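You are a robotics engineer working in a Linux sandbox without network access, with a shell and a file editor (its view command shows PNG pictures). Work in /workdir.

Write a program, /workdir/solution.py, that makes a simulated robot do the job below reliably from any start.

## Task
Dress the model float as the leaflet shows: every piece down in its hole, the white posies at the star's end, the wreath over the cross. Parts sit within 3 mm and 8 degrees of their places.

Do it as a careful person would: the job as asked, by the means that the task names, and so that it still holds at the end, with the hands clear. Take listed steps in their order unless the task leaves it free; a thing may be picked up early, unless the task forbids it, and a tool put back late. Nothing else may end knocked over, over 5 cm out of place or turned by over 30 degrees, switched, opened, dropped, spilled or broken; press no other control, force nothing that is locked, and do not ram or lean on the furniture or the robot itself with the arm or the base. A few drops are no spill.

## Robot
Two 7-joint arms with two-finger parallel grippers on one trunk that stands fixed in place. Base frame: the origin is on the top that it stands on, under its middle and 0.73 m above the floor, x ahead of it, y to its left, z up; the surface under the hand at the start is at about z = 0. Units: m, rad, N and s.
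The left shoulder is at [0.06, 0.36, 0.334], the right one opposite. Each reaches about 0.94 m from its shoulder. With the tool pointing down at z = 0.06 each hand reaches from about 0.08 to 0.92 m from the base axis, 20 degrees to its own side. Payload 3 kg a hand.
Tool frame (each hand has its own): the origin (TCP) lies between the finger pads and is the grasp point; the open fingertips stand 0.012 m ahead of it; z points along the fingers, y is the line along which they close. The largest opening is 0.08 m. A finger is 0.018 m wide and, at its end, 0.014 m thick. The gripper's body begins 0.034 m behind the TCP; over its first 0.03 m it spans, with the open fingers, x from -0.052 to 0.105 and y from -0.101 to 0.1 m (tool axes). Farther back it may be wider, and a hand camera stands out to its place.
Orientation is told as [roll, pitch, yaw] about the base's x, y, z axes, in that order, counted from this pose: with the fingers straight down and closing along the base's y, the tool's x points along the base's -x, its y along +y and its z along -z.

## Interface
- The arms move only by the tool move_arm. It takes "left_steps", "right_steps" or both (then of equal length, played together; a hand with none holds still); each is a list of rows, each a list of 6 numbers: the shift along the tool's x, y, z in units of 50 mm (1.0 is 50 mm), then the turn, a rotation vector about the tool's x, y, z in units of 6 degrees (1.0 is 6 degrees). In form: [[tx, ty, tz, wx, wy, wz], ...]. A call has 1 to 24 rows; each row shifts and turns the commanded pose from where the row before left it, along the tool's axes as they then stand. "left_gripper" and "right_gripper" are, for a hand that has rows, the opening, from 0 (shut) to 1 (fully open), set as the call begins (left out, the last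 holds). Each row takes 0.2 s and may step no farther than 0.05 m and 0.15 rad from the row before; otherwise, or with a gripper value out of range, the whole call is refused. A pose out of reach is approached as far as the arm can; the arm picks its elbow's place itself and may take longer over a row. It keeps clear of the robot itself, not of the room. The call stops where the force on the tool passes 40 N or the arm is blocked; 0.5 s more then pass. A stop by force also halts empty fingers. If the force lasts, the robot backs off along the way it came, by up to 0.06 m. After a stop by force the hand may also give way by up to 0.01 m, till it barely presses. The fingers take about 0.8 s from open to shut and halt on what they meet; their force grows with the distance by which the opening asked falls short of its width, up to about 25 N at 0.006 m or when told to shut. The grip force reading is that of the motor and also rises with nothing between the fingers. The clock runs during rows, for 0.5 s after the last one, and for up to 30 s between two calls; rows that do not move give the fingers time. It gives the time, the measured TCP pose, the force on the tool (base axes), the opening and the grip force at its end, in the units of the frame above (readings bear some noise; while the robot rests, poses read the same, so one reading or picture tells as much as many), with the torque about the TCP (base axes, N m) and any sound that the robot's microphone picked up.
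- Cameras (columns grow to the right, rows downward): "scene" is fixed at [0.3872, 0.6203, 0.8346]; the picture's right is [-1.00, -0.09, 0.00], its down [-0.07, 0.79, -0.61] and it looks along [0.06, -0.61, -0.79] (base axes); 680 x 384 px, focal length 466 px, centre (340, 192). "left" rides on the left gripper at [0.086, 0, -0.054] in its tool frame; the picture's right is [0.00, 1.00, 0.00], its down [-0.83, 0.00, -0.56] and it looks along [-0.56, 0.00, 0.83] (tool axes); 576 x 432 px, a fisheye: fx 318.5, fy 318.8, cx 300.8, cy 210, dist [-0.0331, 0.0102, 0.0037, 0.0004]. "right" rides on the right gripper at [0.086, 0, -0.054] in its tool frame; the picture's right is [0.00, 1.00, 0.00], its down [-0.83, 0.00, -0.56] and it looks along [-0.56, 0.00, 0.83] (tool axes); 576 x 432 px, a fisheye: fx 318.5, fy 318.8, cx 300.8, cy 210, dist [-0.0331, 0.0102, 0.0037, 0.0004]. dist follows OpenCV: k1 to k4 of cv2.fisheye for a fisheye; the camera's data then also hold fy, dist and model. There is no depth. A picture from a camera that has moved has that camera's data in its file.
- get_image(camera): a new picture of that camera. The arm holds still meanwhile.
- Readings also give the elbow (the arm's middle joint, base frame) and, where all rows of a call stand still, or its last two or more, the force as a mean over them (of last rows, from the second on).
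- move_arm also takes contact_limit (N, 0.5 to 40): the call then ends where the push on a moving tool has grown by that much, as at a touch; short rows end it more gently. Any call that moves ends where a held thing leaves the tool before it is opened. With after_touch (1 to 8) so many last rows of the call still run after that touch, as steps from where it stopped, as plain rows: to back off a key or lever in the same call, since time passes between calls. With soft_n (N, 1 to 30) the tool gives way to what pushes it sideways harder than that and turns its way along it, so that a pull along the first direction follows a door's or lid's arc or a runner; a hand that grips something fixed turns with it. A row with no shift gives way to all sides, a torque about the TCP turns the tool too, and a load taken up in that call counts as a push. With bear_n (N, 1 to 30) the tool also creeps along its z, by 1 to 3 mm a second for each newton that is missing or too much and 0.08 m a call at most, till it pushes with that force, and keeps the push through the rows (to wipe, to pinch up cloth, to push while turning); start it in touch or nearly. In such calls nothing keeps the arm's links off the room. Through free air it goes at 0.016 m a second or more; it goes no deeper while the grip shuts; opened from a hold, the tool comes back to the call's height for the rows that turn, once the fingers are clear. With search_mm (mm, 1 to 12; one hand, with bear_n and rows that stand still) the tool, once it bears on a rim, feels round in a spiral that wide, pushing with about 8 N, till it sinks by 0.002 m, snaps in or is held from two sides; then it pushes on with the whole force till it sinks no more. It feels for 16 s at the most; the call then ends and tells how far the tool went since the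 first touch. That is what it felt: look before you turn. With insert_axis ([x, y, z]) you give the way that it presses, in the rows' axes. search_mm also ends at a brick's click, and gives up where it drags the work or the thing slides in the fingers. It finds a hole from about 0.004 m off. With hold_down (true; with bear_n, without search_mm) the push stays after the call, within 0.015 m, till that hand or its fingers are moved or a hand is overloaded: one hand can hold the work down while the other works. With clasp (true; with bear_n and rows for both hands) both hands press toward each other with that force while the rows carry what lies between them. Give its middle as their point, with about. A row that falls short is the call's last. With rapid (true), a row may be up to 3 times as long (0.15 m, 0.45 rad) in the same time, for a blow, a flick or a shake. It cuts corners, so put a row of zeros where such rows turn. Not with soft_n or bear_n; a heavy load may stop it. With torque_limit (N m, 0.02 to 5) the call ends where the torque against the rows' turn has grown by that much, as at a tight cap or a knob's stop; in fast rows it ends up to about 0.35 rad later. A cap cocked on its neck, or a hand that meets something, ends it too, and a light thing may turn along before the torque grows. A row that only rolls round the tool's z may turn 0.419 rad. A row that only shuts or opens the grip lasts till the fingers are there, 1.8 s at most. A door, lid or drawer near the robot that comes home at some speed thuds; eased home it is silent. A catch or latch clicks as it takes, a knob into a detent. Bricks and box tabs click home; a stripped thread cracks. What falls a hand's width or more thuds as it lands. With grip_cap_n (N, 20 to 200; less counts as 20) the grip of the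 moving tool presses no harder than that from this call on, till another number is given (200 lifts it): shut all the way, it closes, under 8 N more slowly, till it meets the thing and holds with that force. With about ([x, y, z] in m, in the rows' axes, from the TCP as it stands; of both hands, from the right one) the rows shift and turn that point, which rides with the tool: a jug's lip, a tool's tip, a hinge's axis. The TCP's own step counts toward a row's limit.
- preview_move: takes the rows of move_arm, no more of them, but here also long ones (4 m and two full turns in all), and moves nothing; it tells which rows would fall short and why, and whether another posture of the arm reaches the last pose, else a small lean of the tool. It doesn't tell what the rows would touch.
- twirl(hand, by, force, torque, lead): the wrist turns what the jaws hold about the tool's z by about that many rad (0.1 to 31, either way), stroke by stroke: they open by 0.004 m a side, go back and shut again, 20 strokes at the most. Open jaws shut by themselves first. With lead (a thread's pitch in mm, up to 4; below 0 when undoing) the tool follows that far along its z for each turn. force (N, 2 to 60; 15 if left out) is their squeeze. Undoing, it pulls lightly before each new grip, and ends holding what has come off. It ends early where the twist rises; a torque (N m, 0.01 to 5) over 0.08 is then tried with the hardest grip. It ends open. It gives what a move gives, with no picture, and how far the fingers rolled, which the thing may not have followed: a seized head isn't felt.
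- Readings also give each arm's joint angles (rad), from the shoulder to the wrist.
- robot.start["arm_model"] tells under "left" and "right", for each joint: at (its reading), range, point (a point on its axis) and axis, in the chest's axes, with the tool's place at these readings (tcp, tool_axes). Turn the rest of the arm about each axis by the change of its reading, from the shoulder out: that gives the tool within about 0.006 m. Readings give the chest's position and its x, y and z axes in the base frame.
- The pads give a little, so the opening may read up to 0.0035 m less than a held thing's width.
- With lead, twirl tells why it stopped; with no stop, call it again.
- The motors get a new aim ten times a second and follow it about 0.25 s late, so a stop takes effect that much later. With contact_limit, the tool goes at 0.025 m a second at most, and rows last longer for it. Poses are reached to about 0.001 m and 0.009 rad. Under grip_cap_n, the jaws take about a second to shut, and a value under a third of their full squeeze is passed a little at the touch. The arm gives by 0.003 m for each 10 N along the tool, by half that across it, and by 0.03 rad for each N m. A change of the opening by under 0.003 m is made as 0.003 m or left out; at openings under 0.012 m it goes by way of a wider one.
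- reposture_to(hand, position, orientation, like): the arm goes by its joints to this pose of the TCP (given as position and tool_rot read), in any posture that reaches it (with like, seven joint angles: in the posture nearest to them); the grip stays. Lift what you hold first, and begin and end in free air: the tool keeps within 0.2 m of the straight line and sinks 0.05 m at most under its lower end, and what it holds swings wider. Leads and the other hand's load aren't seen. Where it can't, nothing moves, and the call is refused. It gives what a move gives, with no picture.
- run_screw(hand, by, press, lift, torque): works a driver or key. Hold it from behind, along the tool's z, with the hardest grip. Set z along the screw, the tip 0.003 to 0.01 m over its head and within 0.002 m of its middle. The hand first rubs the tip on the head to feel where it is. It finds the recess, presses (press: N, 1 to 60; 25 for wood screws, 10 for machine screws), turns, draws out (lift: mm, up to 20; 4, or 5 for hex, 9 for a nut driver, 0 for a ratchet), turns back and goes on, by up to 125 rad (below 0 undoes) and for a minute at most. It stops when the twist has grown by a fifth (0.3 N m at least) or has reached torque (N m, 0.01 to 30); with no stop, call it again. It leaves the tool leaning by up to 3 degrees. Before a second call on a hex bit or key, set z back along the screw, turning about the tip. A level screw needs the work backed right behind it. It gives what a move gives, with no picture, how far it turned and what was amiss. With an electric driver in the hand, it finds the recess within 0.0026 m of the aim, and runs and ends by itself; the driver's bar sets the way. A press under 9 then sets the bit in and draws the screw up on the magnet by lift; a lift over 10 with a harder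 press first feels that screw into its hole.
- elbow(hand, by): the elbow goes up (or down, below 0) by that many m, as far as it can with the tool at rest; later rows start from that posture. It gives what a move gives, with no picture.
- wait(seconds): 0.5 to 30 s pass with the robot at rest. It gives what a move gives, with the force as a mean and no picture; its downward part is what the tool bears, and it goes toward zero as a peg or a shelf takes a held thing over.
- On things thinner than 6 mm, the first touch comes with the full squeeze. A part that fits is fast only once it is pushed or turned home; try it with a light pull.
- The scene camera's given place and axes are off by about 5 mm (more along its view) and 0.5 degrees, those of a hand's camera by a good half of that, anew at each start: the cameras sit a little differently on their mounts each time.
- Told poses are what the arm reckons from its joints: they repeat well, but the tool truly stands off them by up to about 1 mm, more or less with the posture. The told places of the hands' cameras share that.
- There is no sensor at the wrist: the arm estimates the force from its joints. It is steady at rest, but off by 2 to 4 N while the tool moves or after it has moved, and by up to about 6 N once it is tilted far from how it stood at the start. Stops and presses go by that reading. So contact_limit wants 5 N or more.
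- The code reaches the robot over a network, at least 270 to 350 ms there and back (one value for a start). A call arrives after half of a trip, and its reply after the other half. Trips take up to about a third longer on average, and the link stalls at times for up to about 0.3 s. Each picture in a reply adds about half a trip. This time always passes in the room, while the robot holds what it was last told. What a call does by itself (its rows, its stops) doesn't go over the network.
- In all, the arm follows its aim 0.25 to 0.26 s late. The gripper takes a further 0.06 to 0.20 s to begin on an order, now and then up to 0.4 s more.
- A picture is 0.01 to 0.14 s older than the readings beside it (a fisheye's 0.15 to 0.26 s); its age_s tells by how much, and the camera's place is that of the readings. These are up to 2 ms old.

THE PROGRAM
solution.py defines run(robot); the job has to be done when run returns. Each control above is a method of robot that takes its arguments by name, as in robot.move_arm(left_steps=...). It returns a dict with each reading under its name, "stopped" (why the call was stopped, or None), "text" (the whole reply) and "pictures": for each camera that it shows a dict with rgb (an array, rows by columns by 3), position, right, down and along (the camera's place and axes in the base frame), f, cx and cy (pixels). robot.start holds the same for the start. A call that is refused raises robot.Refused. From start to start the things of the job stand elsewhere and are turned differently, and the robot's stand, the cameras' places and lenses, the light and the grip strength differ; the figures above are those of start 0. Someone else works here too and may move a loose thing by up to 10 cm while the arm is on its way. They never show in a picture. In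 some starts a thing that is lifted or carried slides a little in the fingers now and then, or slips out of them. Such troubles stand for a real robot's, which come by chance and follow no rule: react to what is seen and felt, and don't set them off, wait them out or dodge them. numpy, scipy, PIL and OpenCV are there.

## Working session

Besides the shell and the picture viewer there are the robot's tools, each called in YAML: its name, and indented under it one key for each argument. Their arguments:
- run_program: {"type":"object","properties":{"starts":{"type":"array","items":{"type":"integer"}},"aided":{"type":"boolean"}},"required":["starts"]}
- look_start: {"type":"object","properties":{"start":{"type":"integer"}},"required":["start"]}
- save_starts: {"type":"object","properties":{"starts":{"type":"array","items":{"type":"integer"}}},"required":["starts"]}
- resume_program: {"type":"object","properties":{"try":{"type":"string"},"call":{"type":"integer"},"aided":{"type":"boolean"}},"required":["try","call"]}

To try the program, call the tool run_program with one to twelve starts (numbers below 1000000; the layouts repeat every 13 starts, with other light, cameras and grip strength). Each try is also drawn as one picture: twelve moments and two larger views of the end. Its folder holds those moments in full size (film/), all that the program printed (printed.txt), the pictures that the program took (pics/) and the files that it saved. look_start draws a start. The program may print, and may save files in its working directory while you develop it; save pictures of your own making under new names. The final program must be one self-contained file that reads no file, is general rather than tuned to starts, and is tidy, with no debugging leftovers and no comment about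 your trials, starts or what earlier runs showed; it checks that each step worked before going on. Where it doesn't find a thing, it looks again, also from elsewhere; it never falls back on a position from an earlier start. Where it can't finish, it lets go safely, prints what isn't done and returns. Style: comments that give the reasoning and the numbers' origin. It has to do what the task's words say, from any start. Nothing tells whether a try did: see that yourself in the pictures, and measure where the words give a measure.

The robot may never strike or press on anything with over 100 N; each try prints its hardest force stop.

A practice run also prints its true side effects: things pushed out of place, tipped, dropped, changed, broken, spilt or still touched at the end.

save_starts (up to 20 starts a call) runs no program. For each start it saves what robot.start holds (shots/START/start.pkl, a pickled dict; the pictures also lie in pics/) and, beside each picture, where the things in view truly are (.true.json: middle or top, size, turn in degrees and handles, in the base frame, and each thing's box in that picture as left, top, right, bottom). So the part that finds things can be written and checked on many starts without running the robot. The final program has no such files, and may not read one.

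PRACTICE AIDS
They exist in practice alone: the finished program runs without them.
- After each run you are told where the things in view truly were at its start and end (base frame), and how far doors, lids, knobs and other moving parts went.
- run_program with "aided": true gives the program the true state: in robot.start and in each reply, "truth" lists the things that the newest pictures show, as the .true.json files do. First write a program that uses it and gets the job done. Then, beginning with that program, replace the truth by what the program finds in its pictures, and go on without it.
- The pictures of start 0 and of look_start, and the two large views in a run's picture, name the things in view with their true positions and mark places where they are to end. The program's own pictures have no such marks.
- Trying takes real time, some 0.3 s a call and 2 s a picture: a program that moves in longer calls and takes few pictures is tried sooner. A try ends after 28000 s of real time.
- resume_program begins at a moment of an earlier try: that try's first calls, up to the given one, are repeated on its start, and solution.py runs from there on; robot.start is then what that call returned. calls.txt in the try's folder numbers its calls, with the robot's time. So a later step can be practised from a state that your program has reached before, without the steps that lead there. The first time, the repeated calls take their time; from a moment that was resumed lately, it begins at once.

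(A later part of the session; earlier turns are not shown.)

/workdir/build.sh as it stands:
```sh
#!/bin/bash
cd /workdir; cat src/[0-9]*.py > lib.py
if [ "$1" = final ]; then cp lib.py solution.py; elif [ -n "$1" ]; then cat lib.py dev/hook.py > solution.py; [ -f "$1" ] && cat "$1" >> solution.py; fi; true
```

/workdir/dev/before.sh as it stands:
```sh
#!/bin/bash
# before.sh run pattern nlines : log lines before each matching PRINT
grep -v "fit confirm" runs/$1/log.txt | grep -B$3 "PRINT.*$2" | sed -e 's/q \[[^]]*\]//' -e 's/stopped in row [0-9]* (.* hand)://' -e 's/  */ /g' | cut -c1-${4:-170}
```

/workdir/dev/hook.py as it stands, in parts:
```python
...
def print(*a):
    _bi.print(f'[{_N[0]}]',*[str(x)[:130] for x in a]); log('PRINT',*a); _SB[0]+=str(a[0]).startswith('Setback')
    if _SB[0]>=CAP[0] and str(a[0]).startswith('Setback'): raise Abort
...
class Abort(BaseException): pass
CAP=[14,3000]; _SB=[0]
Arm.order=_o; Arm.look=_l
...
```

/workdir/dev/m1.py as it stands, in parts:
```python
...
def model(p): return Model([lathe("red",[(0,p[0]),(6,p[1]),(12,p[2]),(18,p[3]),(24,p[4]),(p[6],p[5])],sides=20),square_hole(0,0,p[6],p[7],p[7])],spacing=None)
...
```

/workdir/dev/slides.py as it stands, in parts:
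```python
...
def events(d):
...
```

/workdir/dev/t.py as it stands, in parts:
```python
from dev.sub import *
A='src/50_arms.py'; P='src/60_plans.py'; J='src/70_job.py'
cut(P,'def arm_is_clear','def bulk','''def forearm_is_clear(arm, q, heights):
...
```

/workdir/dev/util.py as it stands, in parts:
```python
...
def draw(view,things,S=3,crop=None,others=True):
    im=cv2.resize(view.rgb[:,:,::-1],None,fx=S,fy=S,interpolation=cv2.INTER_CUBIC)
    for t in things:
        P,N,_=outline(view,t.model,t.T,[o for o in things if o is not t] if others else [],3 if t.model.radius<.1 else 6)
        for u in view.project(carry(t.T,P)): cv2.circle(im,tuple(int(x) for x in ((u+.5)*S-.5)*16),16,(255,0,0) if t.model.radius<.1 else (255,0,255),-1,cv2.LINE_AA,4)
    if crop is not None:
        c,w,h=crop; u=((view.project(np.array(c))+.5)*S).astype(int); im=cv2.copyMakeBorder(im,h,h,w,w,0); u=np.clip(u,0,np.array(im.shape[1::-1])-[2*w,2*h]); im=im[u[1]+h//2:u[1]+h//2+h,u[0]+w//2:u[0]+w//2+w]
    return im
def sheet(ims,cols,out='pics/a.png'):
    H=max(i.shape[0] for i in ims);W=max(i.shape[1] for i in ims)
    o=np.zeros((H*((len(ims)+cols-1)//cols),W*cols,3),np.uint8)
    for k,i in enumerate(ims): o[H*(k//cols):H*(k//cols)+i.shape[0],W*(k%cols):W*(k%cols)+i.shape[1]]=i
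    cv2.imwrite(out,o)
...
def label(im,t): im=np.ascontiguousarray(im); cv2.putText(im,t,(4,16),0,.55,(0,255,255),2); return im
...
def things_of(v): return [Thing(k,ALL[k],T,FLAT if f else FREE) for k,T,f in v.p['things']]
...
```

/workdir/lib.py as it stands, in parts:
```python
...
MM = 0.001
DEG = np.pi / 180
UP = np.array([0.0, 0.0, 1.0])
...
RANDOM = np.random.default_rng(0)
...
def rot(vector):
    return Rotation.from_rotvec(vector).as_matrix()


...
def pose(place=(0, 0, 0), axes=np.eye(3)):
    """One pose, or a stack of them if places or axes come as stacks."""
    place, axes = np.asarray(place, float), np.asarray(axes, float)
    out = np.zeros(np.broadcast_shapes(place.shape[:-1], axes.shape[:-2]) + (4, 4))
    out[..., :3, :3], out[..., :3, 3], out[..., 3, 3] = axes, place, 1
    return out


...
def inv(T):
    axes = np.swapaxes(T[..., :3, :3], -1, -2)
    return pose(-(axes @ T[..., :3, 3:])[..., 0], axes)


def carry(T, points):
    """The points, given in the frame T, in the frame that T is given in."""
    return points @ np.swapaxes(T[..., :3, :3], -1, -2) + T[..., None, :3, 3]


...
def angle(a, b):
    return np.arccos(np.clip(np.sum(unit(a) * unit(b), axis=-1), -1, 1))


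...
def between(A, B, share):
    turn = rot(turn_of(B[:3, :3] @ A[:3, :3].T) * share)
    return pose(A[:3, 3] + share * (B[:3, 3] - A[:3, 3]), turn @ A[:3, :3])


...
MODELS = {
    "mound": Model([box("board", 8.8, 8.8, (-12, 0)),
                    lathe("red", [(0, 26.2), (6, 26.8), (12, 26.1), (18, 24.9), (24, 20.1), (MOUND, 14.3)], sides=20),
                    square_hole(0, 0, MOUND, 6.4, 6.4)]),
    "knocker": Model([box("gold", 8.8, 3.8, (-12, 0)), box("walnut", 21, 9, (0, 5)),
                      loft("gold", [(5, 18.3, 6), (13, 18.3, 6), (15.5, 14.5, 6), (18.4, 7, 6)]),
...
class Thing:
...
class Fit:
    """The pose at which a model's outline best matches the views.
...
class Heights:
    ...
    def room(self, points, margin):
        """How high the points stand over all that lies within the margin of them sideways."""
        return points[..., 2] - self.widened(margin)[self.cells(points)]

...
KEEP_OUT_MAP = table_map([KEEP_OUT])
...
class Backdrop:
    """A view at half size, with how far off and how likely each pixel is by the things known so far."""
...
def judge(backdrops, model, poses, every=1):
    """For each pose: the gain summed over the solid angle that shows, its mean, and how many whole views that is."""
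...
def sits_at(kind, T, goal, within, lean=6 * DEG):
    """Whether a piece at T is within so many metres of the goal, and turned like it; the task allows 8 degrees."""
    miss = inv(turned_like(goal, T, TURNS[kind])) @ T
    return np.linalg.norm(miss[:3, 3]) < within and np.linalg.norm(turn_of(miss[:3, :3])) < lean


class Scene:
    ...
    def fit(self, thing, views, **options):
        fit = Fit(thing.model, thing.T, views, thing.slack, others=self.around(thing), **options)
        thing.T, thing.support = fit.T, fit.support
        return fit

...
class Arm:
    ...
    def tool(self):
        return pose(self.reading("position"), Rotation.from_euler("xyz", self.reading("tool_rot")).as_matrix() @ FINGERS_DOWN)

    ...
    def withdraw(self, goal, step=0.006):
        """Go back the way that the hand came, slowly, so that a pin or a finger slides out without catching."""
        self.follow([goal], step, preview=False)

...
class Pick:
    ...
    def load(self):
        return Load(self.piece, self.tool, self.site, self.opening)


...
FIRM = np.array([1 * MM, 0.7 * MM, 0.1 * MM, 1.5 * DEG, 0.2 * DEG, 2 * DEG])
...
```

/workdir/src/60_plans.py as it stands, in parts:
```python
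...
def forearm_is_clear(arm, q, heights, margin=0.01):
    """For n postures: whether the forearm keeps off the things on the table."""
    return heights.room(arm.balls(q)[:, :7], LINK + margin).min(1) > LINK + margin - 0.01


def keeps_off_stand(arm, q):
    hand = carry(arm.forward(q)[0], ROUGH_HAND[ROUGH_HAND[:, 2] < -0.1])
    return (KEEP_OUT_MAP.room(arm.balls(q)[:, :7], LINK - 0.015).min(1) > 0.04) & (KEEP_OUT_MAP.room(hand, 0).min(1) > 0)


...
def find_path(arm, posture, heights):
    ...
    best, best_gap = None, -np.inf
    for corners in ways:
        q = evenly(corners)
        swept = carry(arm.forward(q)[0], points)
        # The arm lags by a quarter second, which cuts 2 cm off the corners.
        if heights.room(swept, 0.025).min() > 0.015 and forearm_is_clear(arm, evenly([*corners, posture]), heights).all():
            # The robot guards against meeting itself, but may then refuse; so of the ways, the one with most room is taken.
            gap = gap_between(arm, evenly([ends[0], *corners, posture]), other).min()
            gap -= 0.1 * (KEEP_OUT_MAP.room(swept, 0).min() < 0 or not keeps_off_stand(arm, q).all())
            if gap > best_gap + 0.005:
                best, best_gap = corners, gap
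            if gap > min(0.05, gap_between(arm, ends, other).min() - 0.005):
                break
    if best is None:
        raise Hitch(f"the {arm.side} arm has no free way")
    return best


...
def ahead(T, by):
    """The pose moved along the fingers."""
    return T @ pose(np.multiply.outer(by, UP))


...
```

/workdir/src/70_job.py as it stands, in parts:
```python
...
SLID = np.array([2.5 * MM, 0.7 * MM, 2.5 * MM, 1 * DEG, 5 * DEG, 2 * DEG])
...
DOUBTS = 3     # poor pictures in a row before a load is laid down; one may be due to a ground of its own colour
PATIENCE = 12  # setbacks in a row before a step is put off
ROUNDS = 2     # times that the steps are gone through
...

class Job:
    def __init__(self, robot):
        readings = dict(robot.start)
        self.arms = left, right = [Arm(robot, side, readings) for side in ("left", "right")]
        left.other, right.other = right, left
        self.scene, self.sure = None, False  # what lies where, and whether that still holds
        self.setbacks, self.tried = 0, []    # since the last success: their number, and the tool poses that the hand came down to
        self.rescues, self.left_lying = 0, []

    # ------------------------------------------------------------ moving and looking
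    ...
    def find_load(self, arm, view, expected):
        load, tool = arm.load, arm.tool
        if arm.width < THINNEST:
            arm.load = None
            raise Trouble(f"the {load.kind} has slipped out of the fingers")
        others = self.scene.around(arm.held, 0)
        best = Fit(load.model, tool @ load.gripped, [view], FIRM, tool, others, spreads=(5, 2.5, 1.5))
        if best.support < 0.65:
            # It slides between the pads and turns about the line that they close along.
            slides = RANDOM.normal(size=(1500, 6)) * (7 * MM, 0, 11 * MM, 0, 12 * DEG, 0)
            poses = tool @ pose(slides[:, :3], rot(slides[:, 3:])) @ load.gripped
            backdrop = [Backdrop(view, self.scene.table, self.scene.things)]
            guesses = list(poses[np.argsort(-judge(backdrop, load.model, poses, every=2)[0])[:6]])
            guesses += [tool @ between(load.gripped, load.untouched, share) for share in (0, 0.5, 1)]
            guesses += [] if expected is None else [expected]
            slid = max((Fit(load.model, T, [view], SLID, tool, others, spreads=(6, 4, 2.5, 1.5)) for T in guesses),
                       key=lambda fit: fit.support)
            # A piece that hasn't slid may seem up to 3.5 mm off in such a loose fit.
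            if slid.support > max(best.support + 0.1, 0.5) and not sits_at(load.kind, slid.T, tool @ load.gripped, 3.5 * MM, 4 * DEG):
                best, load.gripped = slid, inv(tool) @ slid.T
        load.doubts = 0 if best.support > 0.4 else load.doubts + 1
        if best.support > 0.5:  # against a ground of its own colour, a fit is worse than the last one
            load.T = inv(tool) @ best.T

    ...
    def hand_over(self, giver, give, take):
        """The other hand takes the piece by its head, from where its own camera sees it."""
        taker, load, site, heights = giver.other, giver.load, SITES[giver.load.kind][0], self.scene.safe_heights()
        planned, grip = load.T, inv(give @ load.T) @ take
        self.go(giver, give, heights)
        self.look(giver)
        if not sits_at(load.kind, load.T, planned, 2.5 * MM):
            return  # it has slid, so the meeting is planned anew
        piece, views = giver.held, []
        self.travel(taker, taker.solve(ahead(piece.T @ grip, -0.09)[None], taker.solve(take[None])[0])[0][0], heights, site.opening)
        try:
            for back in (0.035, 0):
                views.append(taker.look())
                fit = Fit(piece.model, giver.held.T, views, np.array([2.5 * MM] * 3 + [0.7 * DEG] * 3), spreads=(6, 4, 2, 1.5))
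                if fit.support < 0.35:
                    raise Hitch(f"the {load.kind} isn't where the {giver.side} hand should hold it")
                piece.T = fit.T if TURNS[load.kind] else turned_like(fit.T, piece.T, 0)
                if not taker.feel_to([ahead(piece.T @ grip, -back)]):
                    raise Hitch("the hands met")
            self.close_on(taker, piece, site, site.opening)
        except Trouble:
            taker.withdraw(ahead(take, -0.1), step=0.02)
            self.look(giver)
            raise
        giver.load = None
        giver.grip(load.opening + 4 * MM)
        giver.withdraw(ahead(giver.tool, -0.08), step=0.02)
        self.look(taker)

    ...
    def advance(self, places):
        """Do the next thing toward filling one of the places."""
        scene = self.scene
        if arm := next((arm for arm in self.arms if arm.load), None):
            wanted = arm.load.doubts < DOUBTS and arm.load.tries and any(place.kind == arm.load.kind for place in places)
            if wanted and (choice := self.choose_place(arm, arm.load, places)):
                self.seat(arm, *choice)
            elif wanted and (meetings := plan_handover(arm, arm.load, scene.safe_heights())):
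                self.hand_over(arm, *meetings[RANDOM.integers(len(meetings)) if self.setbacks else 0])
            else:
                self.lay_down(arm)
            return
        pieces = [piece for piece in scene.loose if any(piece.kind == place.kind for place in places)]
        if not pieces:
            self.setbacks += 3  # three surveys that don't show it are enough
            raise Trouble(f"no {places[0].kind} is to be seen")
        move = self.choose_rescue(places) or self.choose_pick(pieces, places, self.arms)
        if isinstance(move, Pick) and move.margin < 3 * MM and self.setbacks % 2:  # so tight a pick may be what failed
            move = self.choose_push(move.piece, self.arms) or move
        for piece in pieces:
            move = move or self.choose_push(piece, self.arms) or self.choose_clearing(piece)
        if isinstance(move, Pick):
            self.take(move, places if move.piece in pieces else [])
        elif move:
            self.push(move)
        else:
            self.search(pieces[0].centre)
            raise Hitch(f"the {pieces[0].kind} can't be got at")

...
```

```bash
cd /workdir && export OMP_NUM_THREADS=1 OPENBLAS_NUM_THREADS=1 && cat dev/util.py | head -70; cat dev/sub.py; sed -n 110,203p src/47_finding.py | grep -n "def " ; grep -n "def sits_at" -A12 src/*.py
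```

```text
from lib import *
import pickle,glob,time,json
np.set_printoptions(precision=2,suppress=True,linewidth=200)
def load(f): return pickle.load(open(f,'rb'))
def toolpose(r,h): return pose(r[h+'_position'],Rotation.from_euler('xyz',r[h+'_tool_rot']).as_matrix()@FINGERS_DOWN)
def mkview(f,h,mount):
    p=load(f); v=View(p,mount,np.ones(3),toolpose(p['reading'],h),p['reading'][h+'_width']); v.name=f.split('/')[-1][:-4]; v.p=p; return v
def draw(view,things,S=3,crop=None,others=True):
    im=cv2.resize(view.rgb[:,:,::-1],None,fx=S,fy=S,interpolation=cv2.INTER_CUBIC)
    for t in things:
        P,N,_=outline(view,t.model,t.T,[o for o in things if o is not t] if others else [],3 if t.model.radius<.1 else 6)
        for u in view.project(carry(t.T,P)): cv2.circle(im,tuple(int(x) for x in ((u+.5)*S-.5)*16),16,(255,0,0) if t.model.radius<.1 else (255,0,255),-1,cv2.LINE_AA,4)
    if crop is not None:
        c,w,h=crop; u=((view.project(np.array(c))+.5)*S).astype(int); im=cv2.copyMakeBorder(im,h,h,w,w,0); u=np.clip(u,0,np.array(im.shape[1::-1])-[2*w,2*h]); im=im[u[1]+h//2:u[1]+h//2+h,u[0]+w//2:u[0]+w//2+w]
    return im
def sheet(ims,cols,out='pics/a.png'):
    H=max(i.shape[0] for i in ims);W=max(i.shape[1] for i in ims)
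    o=np.zeros((H*((len(ims)+cols-1)//cols),W*cols,3),np.uint8)
    for k,i in enumerate(ims): o[H*(k//cols):H*(k//cols)+i.shape[0],W*(k%cols):W*(k%cols)+i.shape[1]]=i
    cv2.imwrite(out,o)
SURV={int(d.split('start')[1]):d for d in sorted(glob.glob('runs/007_*')+glob.glob('runs/008_*'))}
def truth(s):
    T={}
    for c in ('scene','left','right'):
        for t in json.load(open(f'shots/{s}/pics/000_{c}.true.json'))['things']: T[(t['name'],tuple(t['centre']))]=t
    return list(T.values())
def yaw(T): return np.degrees(np.arctan2(T[1,0],T[0,0]))
def ortho(view,T,model,z0,z1,half,S=8):
    # picture of the plane through the axis, facing the camera
    e=spot(inv(T),view.eye); u=unit(np.cross([0,0,1],e))
    zz=np.arange(z1,z0,-1/S); xx=np.arange(-half,half,1/S)
    P=(xx[None,:,None]*u+zz[:,None,None]*UP)*MM
    px=view.project(carry(T,P.reshape(-1,3))).reshape(len(zz),len(xx),2).astype(np.float32)
    im=cv2.remap(view.rgb[:,:,::-1],px,None,cv2.INTER_CUBIC)
    pts,_,_=outline(view,model,T,[],1)
    n=np.cross(u,UP); t=(0-e@n)/((pts-e)@n); Q=(e+(pts-e)*t[:,None])/MM
    for q in Q: cv2.circle(im,(int((q@u+half)*S),int((z1-q[2])*S)),1,(255,0,0),-1)
    for z in range(int(z0)//10*10+10,int(z1),10):
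        y=int((z1-z)*S); cv2.line(im,(0,y),(12,y),(0,255,255),1); cv2.putText(im,str(z),(12,y+4),0,.4,(0,255,255),1)
    for x in range(-half//5*5,half,5): X=int((x+half)*S); cv2.line(im,(X,0),(X,10 if x%10 else 20),(0,255,255),1)
    return im
def surv(s,hands=('right','left')):
    C=load('dev/cal.pkl')[s]
    return [mkview(f,h,C[h][0]) for h in hands for f in sorted(glob.glob(f'{SURV[s]}/{h[0]}?.pkl'))],C[hands[0]][1]
def orthophoto(v,z,x0,x1,y0,y1,S):
    xs=np.arange(x1,x0,-1e-3/S); ys=np.arange(y1,y0,-1e-3/S)
    P=np.stack([*np.meshgrid(xs,ys,indexing='ij'),np.full((len(xs),len(ys)),z)],-1)
    return cv2.remap(v.rgb[:,:,::-1],v.project(P).astype(np.float32),None,cv2.INTER_CUBIC)
def plan(v,T,z,hx,hy,S=3,grid=20):
    xs=np.arange(-hx,hx,1/S); ys=np.arange(hy,-hy,-1/S)
    X,Y=np.meshgrid(xs,ys); P=np.stack([X,Y,np.full(X.shape,z)],-1)*MM
    im=cv2.remap(v.rgb[:,:,::-1],v.project(carry(T,P.reshape(-1,3))).reshape(*X.shape,2).astype(np.float32),None,cv2.INTER_CUBIC)
    for x in range(-(hx//grid)*grid,hx,grid):
        cv2.putText(im,str(x),(int((x+hx)*S)-8,12),0,.35,(0,255,255))
        for y in range(-(hy//grid)*grid,hy,grid): cv2.circle(im,(int((x+hx)*S),int((hy-y)*S)),1,(255,255,0),-1)
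    for y in range(-(hy//grid)*grid,hy,grid): cv2.putText(im,str(y),(0,int((hy-y)*S)+4),0,.35,(0,255,255))
    return im
def rv(run,n):
    p=load(f'runs/{run}/v%03d.pkl'%n); p['rgb']=cv2.imdecode(p['rgb'],1); h=p['side']
    o='left' if h=='right' else 'right'; v=View(p,p['mount'],p.get('white',np.ones(3)),toolpose(p['reading'],h),p['reading'][h+'_width'],[Thing('hand',Model(gripper_solids(p['reading'][o+'_width']),spacing=None),toolpose(p['reading'],o))]); v.p=p; v.name='v%03d'%n; v.side=h; return v
def label(im,t): im=np.ascontiguousarray(im); cv2.putText(im,t,(4,16),0,.55,(0,255,255),2); return im
def show(run,ns,cols=4,S=.75): sheet([label(cv2.resize(rv(run,n).rgb[:,:,::-1],None,fx=S,fy=S),str(n)) for n in ns],cols)
KIND={'gilt candlestick':'candlestick','little lantern':'lantern','brass knocker':'knocker','white posy':'white posy','pink posy':'pink posy','little taper':'taper','wooden cross':'cross','yellow wreath':'wreath'}
def tthing(t):
    if t['name']=='model float': return Thing('float',FLOAT,flat_pose(*t['centre'][:2],0,t['yaw']*DEG))
    m=MODELS[KIND[t['name']]]; A=rot(UP*t['yaw']*DEG)@rot((t['tilt']*DEG,0,0)); return Thing(KIND[t['name']],m,pose(t['centre']-A@m.centre,A))
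ALL={**MODELS,'float':FLOAT,'board':BOARD,'leaflet':LEAFLET,'stand':STAND}
def things_of(v): return [Thing(k,ALL[k],T,FLAT if f else FREE) for k,T,f in v.p['things']]
def over(run,n,S=2,nxt=True):
    v=rv(run,n); src=v
def sub(f,a,b,n=1):
    f='/workdir/'+f; s=open(f).read(); assert s.count(a)>=1,(f,a); open(f,'w').write(s.replace(a,b) if n==0 else s.replace(a,b,n))
def cut(f,a,b,new=''):
    f='/workdir/'+f; s=open(f).read(); i=s.index(a); j=s.index(b,i) if b else len(s); open(f,'w').write(s[:i]+new+s[j:])
10:def climb(backdrops, model, poses, spreads, rounds, every=1):
22:def facing(backdrops, point, count):
31:    def __init__(self, backdrops):
40:    def inside_by(self, points):
44:def find_fixture(backdrops, kind, model):
60:def unexplained(backdrops, material, allowed):
80:def guesses_around(backdrops, kind, material, seed, level):
src/48_scene.py:56:def sits_at(kind, T, goal, within, lean=6 * DEG):
src/48_scene.py-57-    """Whether a piece at T is within so many metres of the goal, and turned like it; the task allows 8 degrees."""
src/48_scene.py-58-    miss = inv(turned_like(goal, T, TURNS[kind])) @ T
src/48_scene.py-59-    return np.linalg.norm(miss[:3, 3]) < within and np.linalg.norm(turn_of(miss[:3, :3])) < lean
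src/48_scene.py-60-
src/48_scene.py-61-
src/48_scene.py-62-class Scene:
src/48_scene.py-63-    """Everything on the table, as last seen. It begins with the table and the float."""
src/48_scene.py-64-
src/48_scene.py-65-    def __init__(self, views, arms):
src/48_scene.py-66-        self.arms, self.stand = arms, Thing("stand", STAND, np.eye(4))
src/48_scene.py-67-        self.boards, self.leaflet, self.loose, self.seated = [], None, [], {}
src/48_scene.py-68-        self.table = Table([Backdrop(view) for view in views])
```

```bash
cd /workdir && export OMP_NUM_THREADS=1 OPENBLAS_NUM_THREADS=1 && sed -n 119,131p src/47_finding.py >/dev/null; grep -n "def climb" -A11 src/*.py; python - <<'E'
from dev.util import *
import pickle
R={k:(e,firm,fits) for k,e,firm,fits in pickle.load(open('/tmp/slid2.pkl','rb'))}
ims=[]
for k in (98,51,104,61,91,16,17,46):
    e,firm,fits=R[k]; s=max(fits,key=lambda f:f.support); v=rv(*e[:2]); kind=v.p['load'][0]
    c=v.tool[:3,3]
    for f,n in ((firm,'firm'),(s,'slid')):
        ims.append(label(draw(v,[Thing(kind,MODELS[kind],f.T)],S=2,crop=(c,360,300)),f'{k} {n} {f.support:.2f}'))
sheet(ims,4)
E
```

```text
src/47_finding.py:119:def climb(backdrops, model, poses, spreads, rounds, every=1):
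src/47_finding.py-120-    """Better each pose by ever smaller random changes (three shifts, three turns). Gives the poses and their totals."""
src/47_finding.py-121-    for shrink in 0.72 ** np.arange(rounds):
src/47_finding.py-122-        change = RANDOM.normal(size=(20, len(poses), 6)) * spreads * shrink
src/47_finding.py-123-        change[0] = 0
src/47_finding.py-124-        centres = spot(poses, model.centre)
src/47_finding.py-125-        tries = pose(centres + change[..., :3], rot(change[..., 3:].reshape(-1, 3)).reshape(20, -1, 3, 3)) @ shifted(poses, -centres)
src/47_finding.py-126-        totals = judge(backdrops, model, tries.reshape(-1, 4, 4), every)[0].reshape(20, -1)
src/47_finding.py-127-        poses = tries[totals.argmax(0), np.arange(len(poses))]
src/47_finding.py-128-    return poses, totals.max(0)
src/47_finding.py-129-
src/47_finding.py-130-
```

View /workdir/pics/a.png

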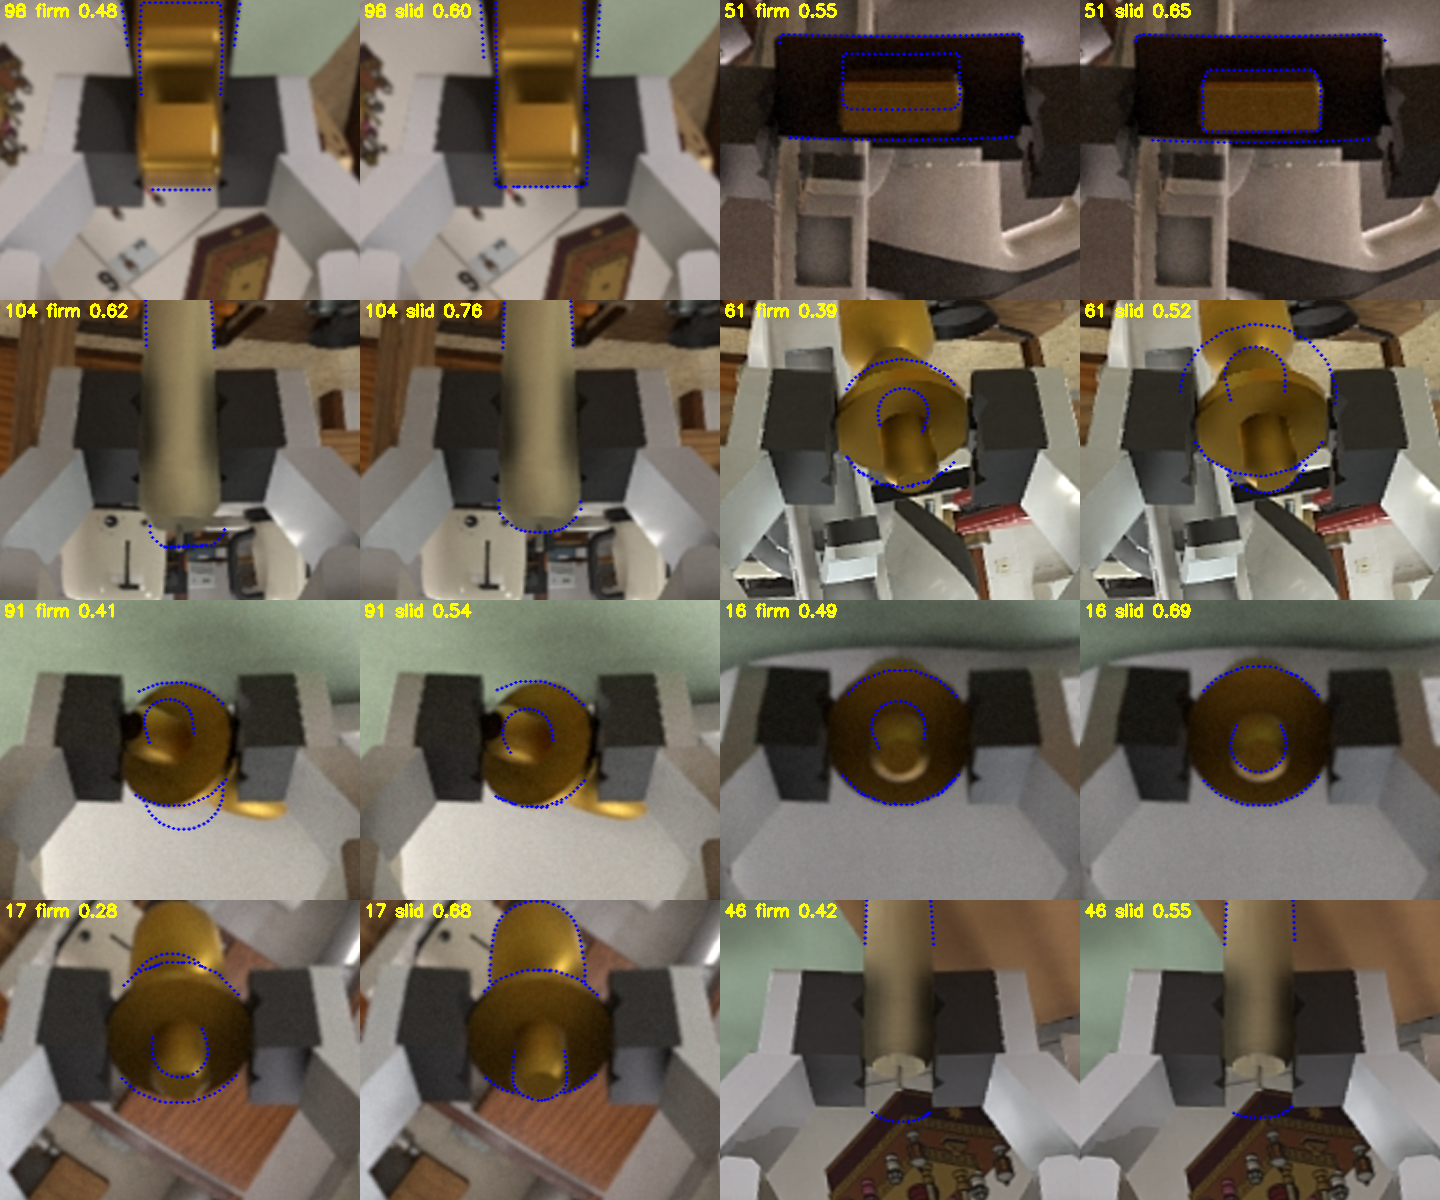

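```bash
cd /workdir && export OMP_NUM_THREADS=1 OPENBLAS_NUM_THREADS=1 && python - <<'E'
from dev.sub import *
f='src/70_job.py'
cut(f,'        if best.support < 0.65:\n','        load.doubts = 0 if','''        if best.count and best.support < 0.65:
            backdrop = [Backdrop(view, self.scene.table, self.scene.things)]
            guesses = [*likely_slides(load, view, backdrop), *(tool @ between(load.gripped, load.untouched, share) for share in (0, 0.5, 1))]
            guesses += [] if expected is None else [expected]
            slid = max((Fit(load.model, T, [view], SLID, tool, others, spreads=(6, 4, 2.5, 1.5)) for T in guesses),
                       key=lambda fit: fit.support)
            # So loose a fit finds more edges than a firm one even if nothing has slid, and may then be 3.5 mm off.
            # Hence it has to find a quarter more of the outline, or a tenth if the colours speak for it too.
            firm_colours, slid_colours = judge(backdrop, load.model, np.array([best.T, slid.T]))[0]
            needed = best.support + (0.1 if slid_colours - firm_colours > 0.05 * abs(firm_colours) else 0.25)
            if slid.support > max(needed, 0.5) and not sits_at(load.kind, slid.T, tool @ load.gripped, 3.5 * MM, 4 * DEG):
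                best, load.gripped = slid, inv(tool) @ slid.T
''')
sub(f,'''class Job:
''','''def likely_slides(load, view, backdrop):
    """The poses that best match the picture's colours, of those that the load may have slid to.

    It slides between the pads and turns about the line that they close along; held by a rim, by 60 degrees and more.
    """
    spread = np.array([7 * MM, 0, 11 * MM, 0, 12 * DEG, 0])
    slides = RANDOM.normal(size=(2400, 6)) * spread
    slides[::2, 4] *= 4
    for count in (8, 6):
        poses = pose(slides[:, :3], rot(slides[:, 3:])) @ load.gripped
        x, y, z = np.abs(carry(poses, load.model.cloud) - 2 * MM * UP).T
        pinched = ((x < 10 * MM) & (z < 11 * MM) & (y > view.opening / 2 - 2 * MM)).any(0)
        best = np.argsort(np.where(pinched, -judge(backdrop, load.model, view.tool @ poses, every=2)[0], np.inf))[:count]
        slides = np.repeat(slides[best], 60, axis=0) + RANDOM.normal(size=(60 * count, 6)) * spread / 4
    return view.tool @ poses[best]


class Job:
''')
sub(f,'''        except Trouble:
            taker.withdraw(ahead(take, -0.1), step=0.02)
''','''        except Trouble:
            del load.tries[len(load.tries) // 2:]  # after two or three such failures it is laid down
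            taker.withdraw(ahead(take, -0.1), step=0.02)
''')
sub(f,'PATIENCE = 12 ','PATIENCE = 20 ')
sub(f,'self.setbacks += 3  # three surveys','self.setbacks += PATIENCE // 3  # three surveys')
f='src/60_plans.py'
sub(f,'''            gap -= 0.1 * (KEEP_OUT_MAP.room(swept, 0).min() < 0 or not keeps_off_stand(arm, q).all())
''','''            gap -= 0.1 * (KEEP_OUT_MAP.room(swept, 0).min() < 0 or not keeps_off_stand(arm, q).all())
            gap -= 0.05 * (not forearm_is_clear(arm, q, heights, 0.035).all())  # the elbow may drift by that much
''')
sub('dev/hook.py','CAP=[14,3000]','CAP=[26,4500]')
E
./build.sh && cat > dev/slides3.py <<'E'
from dev.util import *
import sys
E=load('/tmp/events.pkl'); TAB=load('dev/scene0.pkl')[0]
class S:
    table=TAB
    def around(s,t,m): return [o for o in s.things if np.linalg.norm(o.centre-t.centre)<o.model.radius+t.model.radius]
class A:
    @property
    def held(s): return Thing(s.load.kind,s.load.model,s.tool@s.load.T)
for k,e in enumerate(E):
    if k%2!=int(sys.argv[1]): continue
    v=rv(*e[:2]); kind,T,G=v.p['load']; a=A(); a.tool=v.tool; a.width=v.opening
    L=Thing(kind,MODELS[kind],T); L.gripped=L.untouched=G; L.doubts=0; a.load=L
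    j=Job.__new__(Job); j.scene=S(); j.scene.things=things_of(v); t=time.process_time()
    try: j.find_load(a,v,None)
    except Trouble: continue
    m=inv(G)@L.gripped
    if L.gripped is not G: print(k,e[0][9:],e[1],kind[:5],'d%.0f a%.0f  %.1fs'%(np.linalg.norm(m[:3,3])*1e3,angle(m[:3,2],UP)/DEG,time.process_time()-t),flush=True)
E
nproc; (python -m dev.slides3 0 > /tmp/s0.txt & python -m dev.slides3 1 > /tmp/s1.txt; wait); cat /tmp/s0.txt /tmp/s1.txt | sort -n
```

```text
1
3 52 169 taper d0 a4  0.3s
5 53 42 candl d1 a37  0.3s
6 53 72 candl d14 a1  0.4s
11 53 135 white d4 a1  0.4s
13 53 203 taper d0 a4  0.4s
16 54 83 candl d3 a22  0.4s
17 54 84 candl d1 a20  0.3s
19 54 162 lante d14 a8  0.4s
24 55 151 white d4 a1  0.4s
26 55 183 lante d4 a1  0.6s
29 55 219 taper d25 a71  0.4s
35 57 150 lante d7 a7  0.6s
46 59 161 taper d5 a9  0.3s
51 60 59 knock d0 a19  0.4s
52 60 60 knock d7 a4  0.4s
55 60 166 lante d17 a0  0.4s
81 61 190 candl d5 a58  0.4s
84 61 300 taper d1 a4  0.4s
89 62 140 white d4 a1  0.5s
91 63 117 candl d2 a9  0.4s
92 63 196 taper d1 a4  0.4s
97 64 94 knock d5 a2  0.3s
104 64 254 taper d6 a15  0.4s
```

```bash
cd /workdir && export OMP_NUM_THREADS=1 OPENBLAS_NUM_THREADS=1 && cat > /tmp/v3.py <<'E'
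from dev.util import *
import sys
E=load('/tmp/events.pkl'); TAB=load('dev/scene0.pkl')[0]
class S:
    table=TAB
    def around(s,t,m): return [o for o in s.things if np.linalg.norm(o.centre-t.centre)<o.model.radius+t.model.radius]
class A:
    @property
    def held(s): return Thing(s.load.kind,s.load.model,s.tool@s.load.T)
ims=[]
for k in map(int,sys.argv[1:]):
    e=E[k]; v=rv(*e[:2]); kind,T,G=v.p['load']
    for rep in range(6):
        a=A(); a.tool=v.tool; a.width=v.opening
        L=Thing(kind,MODELS[kind],T); L.gripped=L.untouched=G; L.doubts=0; a.load=L
        j=Job.__new__(Job); j.scene=S(); j.scene.things=things_of(v)
        j.find_load(a,v,None)
        if L.gripped is not G: break
    b=[Backdrop(v,TAB,j.scene.things)]
    for P,n in ((G,'was'),(L.gripped,'slid')):
        f=Fit(L.model,v.tool@P,[v],FIRM,v.tool,j.scene.around(a.held,0),spreads=(5,2.5,1.5))
        ims.append(label(draw(v,[Thing(kind,MODELS[kind],v.tool@P)],S=1,crop=(v.tool[:3,3]+v.tool[:3,2]*.03,360,400)),f'{k} {n} r{rep} s{f.support:.2f} n{f.count} c{judge(b,L.model,f.T[None])[0][0]:.3f}'))
sheet(ims,4)
E
python /tmp/v3.py 29 19 55 11 3 13
```

```text
(no output)
```

View /workdir/pics/a.png

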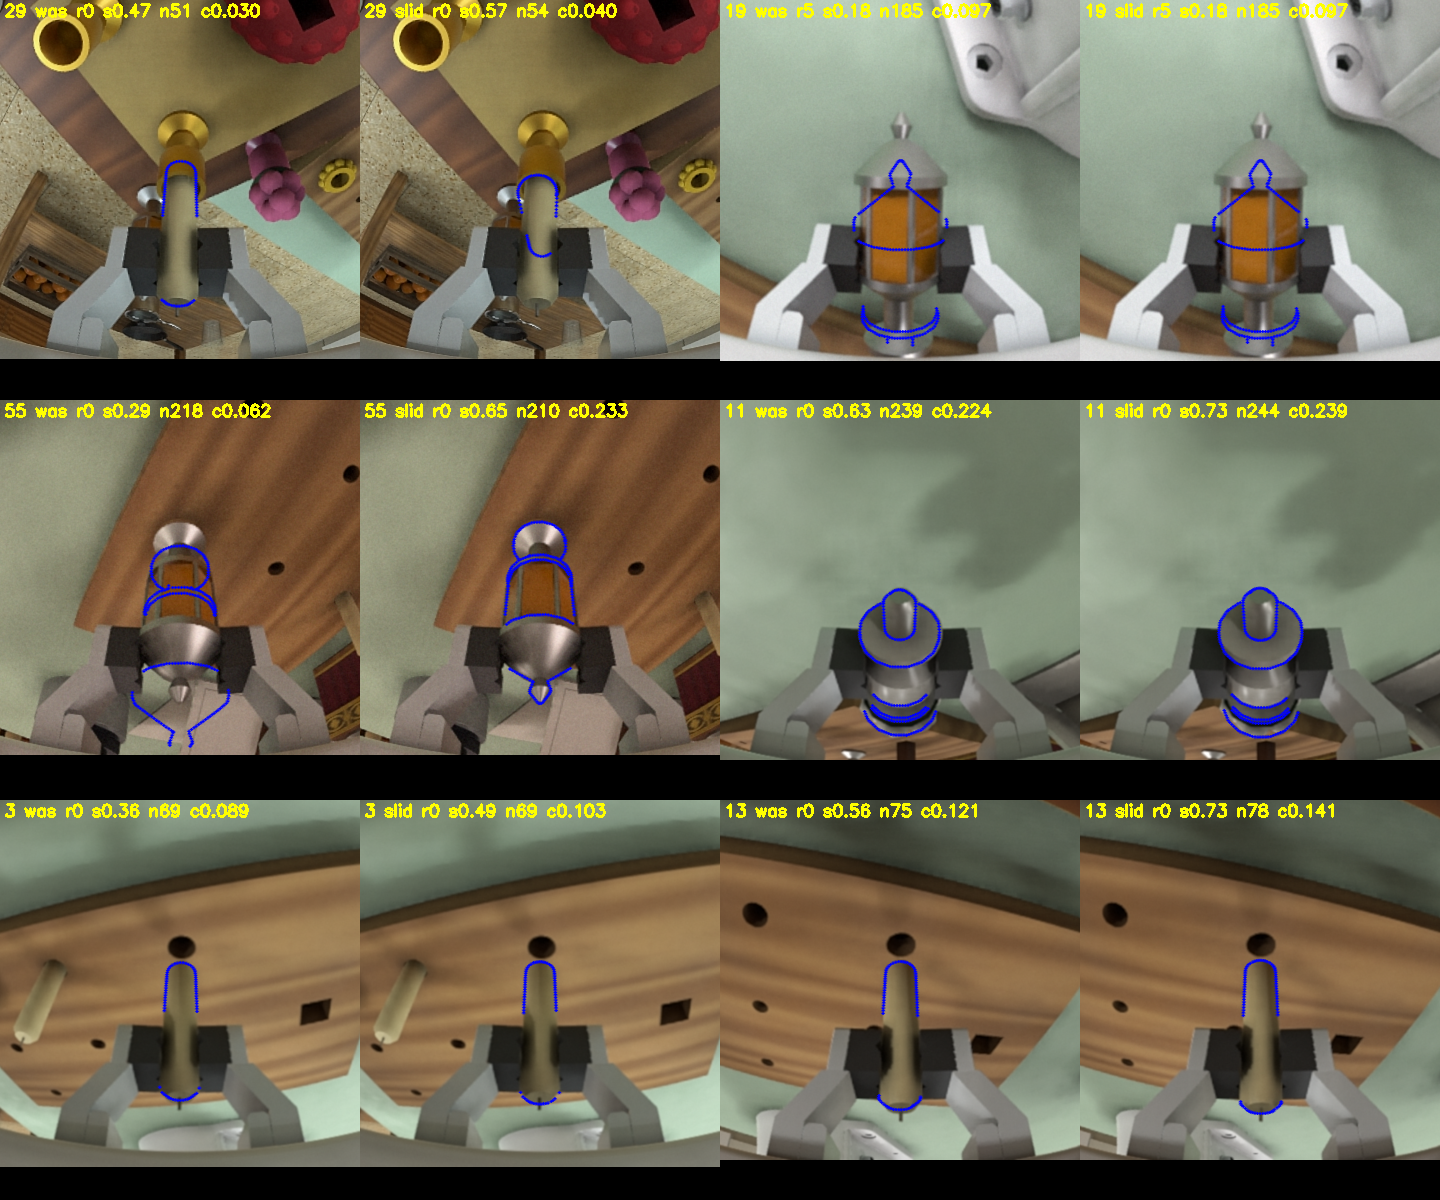

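```bash
cd /workdir && export OMP_NUM_THREADS=1 OPENBLAS_NUM_THREADS=1 && python - <<'E'
from dev.sub import *
f='src/70_job.py'
cut(f,'            # So loose a fit finds more edges','                best, load.gripped = slid','''            # So loose a fit finds more edges than a firm one even if nothing has slid, and may then be 3.5 mm off. Hence it
            # has to find a quarter more of the outline; a tenth will do for a small turn that the colours speak for too.
            firm_colours, slid_colours = judge(backdrop, load.model, np.array([best.T, slid.T]))[0]
            likely = slid_colours - firm_colours > 0.05 * abs(firm_colours) and angle(slid.T[:3, 2], best.T[:3, 2]) < 25 * DEG
            if (slid.support > max(best.support + (0.1 if likely else 0.25), 0.5)
                    and not sits_at(load.kind, slid.T, tool @ load.gripped, 3.5 * MM, 4 * DEG)):
''')
E
./build.sh; cat > /tmp/v4.py <<'E'
from dev.util import *
E=load('/tmp/events.pkl'); TAB=load('dev/scene0.pkl')[0]
e=E[19]; v=rv(*e[:2]); kind,T,G=v.p['load']; things=things_of(v); model=MODELS[kind]
L=Thing(kind,model,T); L.gripped=G
b=[Backdrop(v,TAB,things)]; ims=[]
print(G.round(3), v.opening)
for P in likely_slides(L,v,b):
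    f=Fit(model,P,[v],SLID,v.tool,[],spreads=(6,4,2.5,1.5)); m=inv(v.tool@G)@f.T
    print(f.support,f.count,(m[:3,3]*1e3).round(1),angle(m[:3,2],UP)/DEG,judge(b,model,np.array([P,f.T]))[0])
    ims.append(label(draw(v,[Thing(kind,model,f.T)],S=2,crop=(v.tool[:3,3],400,600)),f'{f.support:.2f}'))
sheet(ims[:3],3)
E
python /tmp/v4.py; dev/before.sh 019_start54 'look .* v162' 6 2>/dev/null | cut -c1-170; grep -n -A40 'v162' runs/019_start54/log.txt | grep -v '^\S*    \[' | cut -c1-150 | head -30
```

```text
[[-0.54  0.13  0.83 -0.04]
 [-0.24 -0.97  0.   -0.  ]
 [ 0.81 -0.2   0.56 -0.02]
 [ 0.    0.    0.    1.  ]] 0.0245
0.33763455906227124 275 [-53.5  12.8  72.2] 123.52044088349844 [0.41 0.38]
0.28077086503982257 315 [-51.7  12.6  72.8] 124.86783290248106 [0.33 0.38]
0.3345639081681816 299 [-49.6  12.8  71. ] 124.72867579425613 [0.49 0.32]
0.2682057983414625 337 [-49.5  11.7  72.5] 126.05350263381895 [0.37 0.4 ]
0.33842042701098296 303 [-46.1  11.1  69.6] 125.7885309072734 [0.39 0.22]
0.26662564137183964 333 [-48.2  11.4  72.1] 126.51572958717756 [0.39 0.39]
1038-      fit find_load lantern n185 s0.18 w0.19 d[ 0.4  0.7 -0. ] r[ 0.2 -0.1 -0. ] 
1039-      load lantern [-27.4  -0.6 -15.9] [0.74 0.01 0.67] doubts 0
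1040-> hand_over right  
1047-      fit find_load lantern n227 s0.52 w0.50 d[ 0.   0.1 -0.1] r[-0.3  0.4 -0.2] 
1048-      load lantern [-27.5  -0.9 -15.9] [0.74 0.01 0.67] doubts 0
1052-      fit hand_over lantern n108 s0.61 w0.61 d[ 1.1 -5.3  0.2] r[1.  0.8 0.6] 
1055-      fit hand_over lantern n258 s0.34 w0.32 d[ 1.1 -0.8  5.9] r[0.4 0.5 0.3] 
1058-      fit find_load lantern n238 s0.52 w0.50 d[0.1 0.1 0.2] r[-0.2  0.6 -0.4] 
1059-      load lantern [-27.2  -0.8 -15.9] [0.74 0.02 0.67] doubts 0
1060-PRINT Setback: the lantern isn't where the right hand should hold it.
1061-> hand_over right  
1065-      fit find_load lantern n239 s0.49 w0.48 d[0.1 0.1 0.1] r[-0.  -0.2 -0.1] 
1066-      load lantern [-27.2  -0.8 -15.9] [0.74 0.02 0.67] doubts 0
1069-      fit hand_over lantern n119 s0.43 w0.44 d[-0.7  2.4  2.8] r[ 1.   0.  -0.8] 
1072-      fit hand_over lantern n281 s0.43 w0.40 d[ 1.1 -1.4  1.3] r[ 2.4 -0.2 -1.1] 
```

View /workdir/pics/a.png

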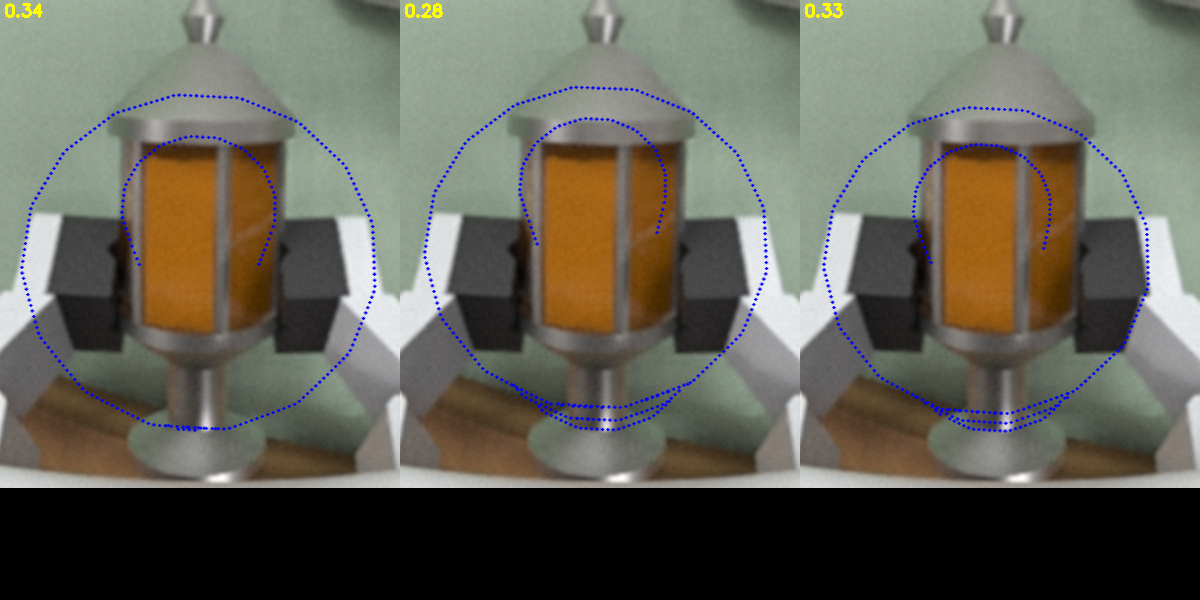

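```bash
cd /workdir && export OMP_NUM_THREADS=1 OPENBLAS_NUM_THREADS=1 && python - <<'E'
from dev.sub import *
f='src/70_job.py'
cut(f,'def likely_slides','class Job:','''def likely_slides(load, view, backdrop, turn):
    """The poses that best match the picture's colours, of those that the load may have slid to.

    It slides between the pads, and turns about the line that they close along by `turn` at the most.
    """
    slides = np.zeros((1, 6))
    for draws, spread, count in ((1500, 1, 8), (60, 0.25, 5)):
        slides = np.repeat(slides, draws, axis=0)
        slides += RANDOM.normal(size=slides.shape) * (7 * MM, 0, 11 * MM, 0, turn / 2, 0) * spread
        poses = pose(slides[:, :3], rot(slides[:, 3:])) @ load.gripped
        x, y, z = np.abs(carry(poses, load.model.cloud) - 2 * MM * UP).T
        pinched = ((x < 10 * MM) & (z < 11 * MM) & (y > view.opening / 2 - 2 * MM)).any(0) & (np.abs(slides[:, 4]) < turn)
        best = np.argsort(np.where(pinched, -judge(backdrop, load.model, view.tool @ poses, every=2)[0], np.inf))[:count]
        slides = slides[best]
    return list(view.tool @ poses[best])


''')
cut(f,'            guesses = [*likely_slides','            guesses += [] if expected','''            # Held by a rim, it may turn by 60 degrees; the small turns are searched apart, lest the large ones crowd them out.
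            guesses = likely_slides(load, view, backdrop, 25 * DEG) + likely_slides(load, view, backdrop, 75 * DEG)
            guesses += [tool @ between(load.gripped, load.untouched, share) for share in (0, 0.5, 1)]
''')
E
./build.sh; (python -m dev.slides3 0 > /tmp/s0.txt ; python -m dev.slides3 1 > /tmp/s1.txt); cat /tmp/s0.txt /tmp/s1.txt | sort -n
```

```text
3 52 169 taper d0 a4  0.4s
5 53 42 candl d1 a38  0.4s
6 53 72 candl d14 a1  0.5s
11 53 135 white d4 a1  0.5s
13 53 203 taper d1 a7  0.5s
16 54 83 candl d2 a16  0.4s
17 54 84 candl d1 a20  0.4s
19 54 162 lante d14 a8  0.5s
24 55 151 white d6 a2  0.5s
26 55 183 lante d4 a2  0.6s
35 57 150 lante d7 a7  0.6s
46 59 161 taper d5 a9  0.3s
50 60 48 mound d3 a18  0.6s
51 60 59 knock d2 a19  0.4s
52 60 60 knock d7 a4  0.5s
55 60 166 lante d16 a0  0.6s
61 61 119 candl d3 a56  0.4s
81 61 190 candl d5 a57  0.4s
82 61 194 candl d3 a33  0.3s
84 61 300 taper d1 a4  0.5s
89 62 140 white d4 a1  0.6s
91 63 117 candl d2 a9  0.4s
92 63 196 taper d1 a4  0.4s
93 63 201 taper d6 a2  0.5s
97 64 94 knock d4 a2  0.3s
98 64 98 knock d7 a1  0.4s
99 64 134 candl d2 a17  0.4s
104 64 254 taper d5 a14  0.4s
```

```bash
cd /workdir && export OMP_NUM_THREADS=1 OPENBLAS_NUM_THREADS=1 && python /tmp/v3.py 50 99 82 98 24 93
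```

```text
(no output)
```

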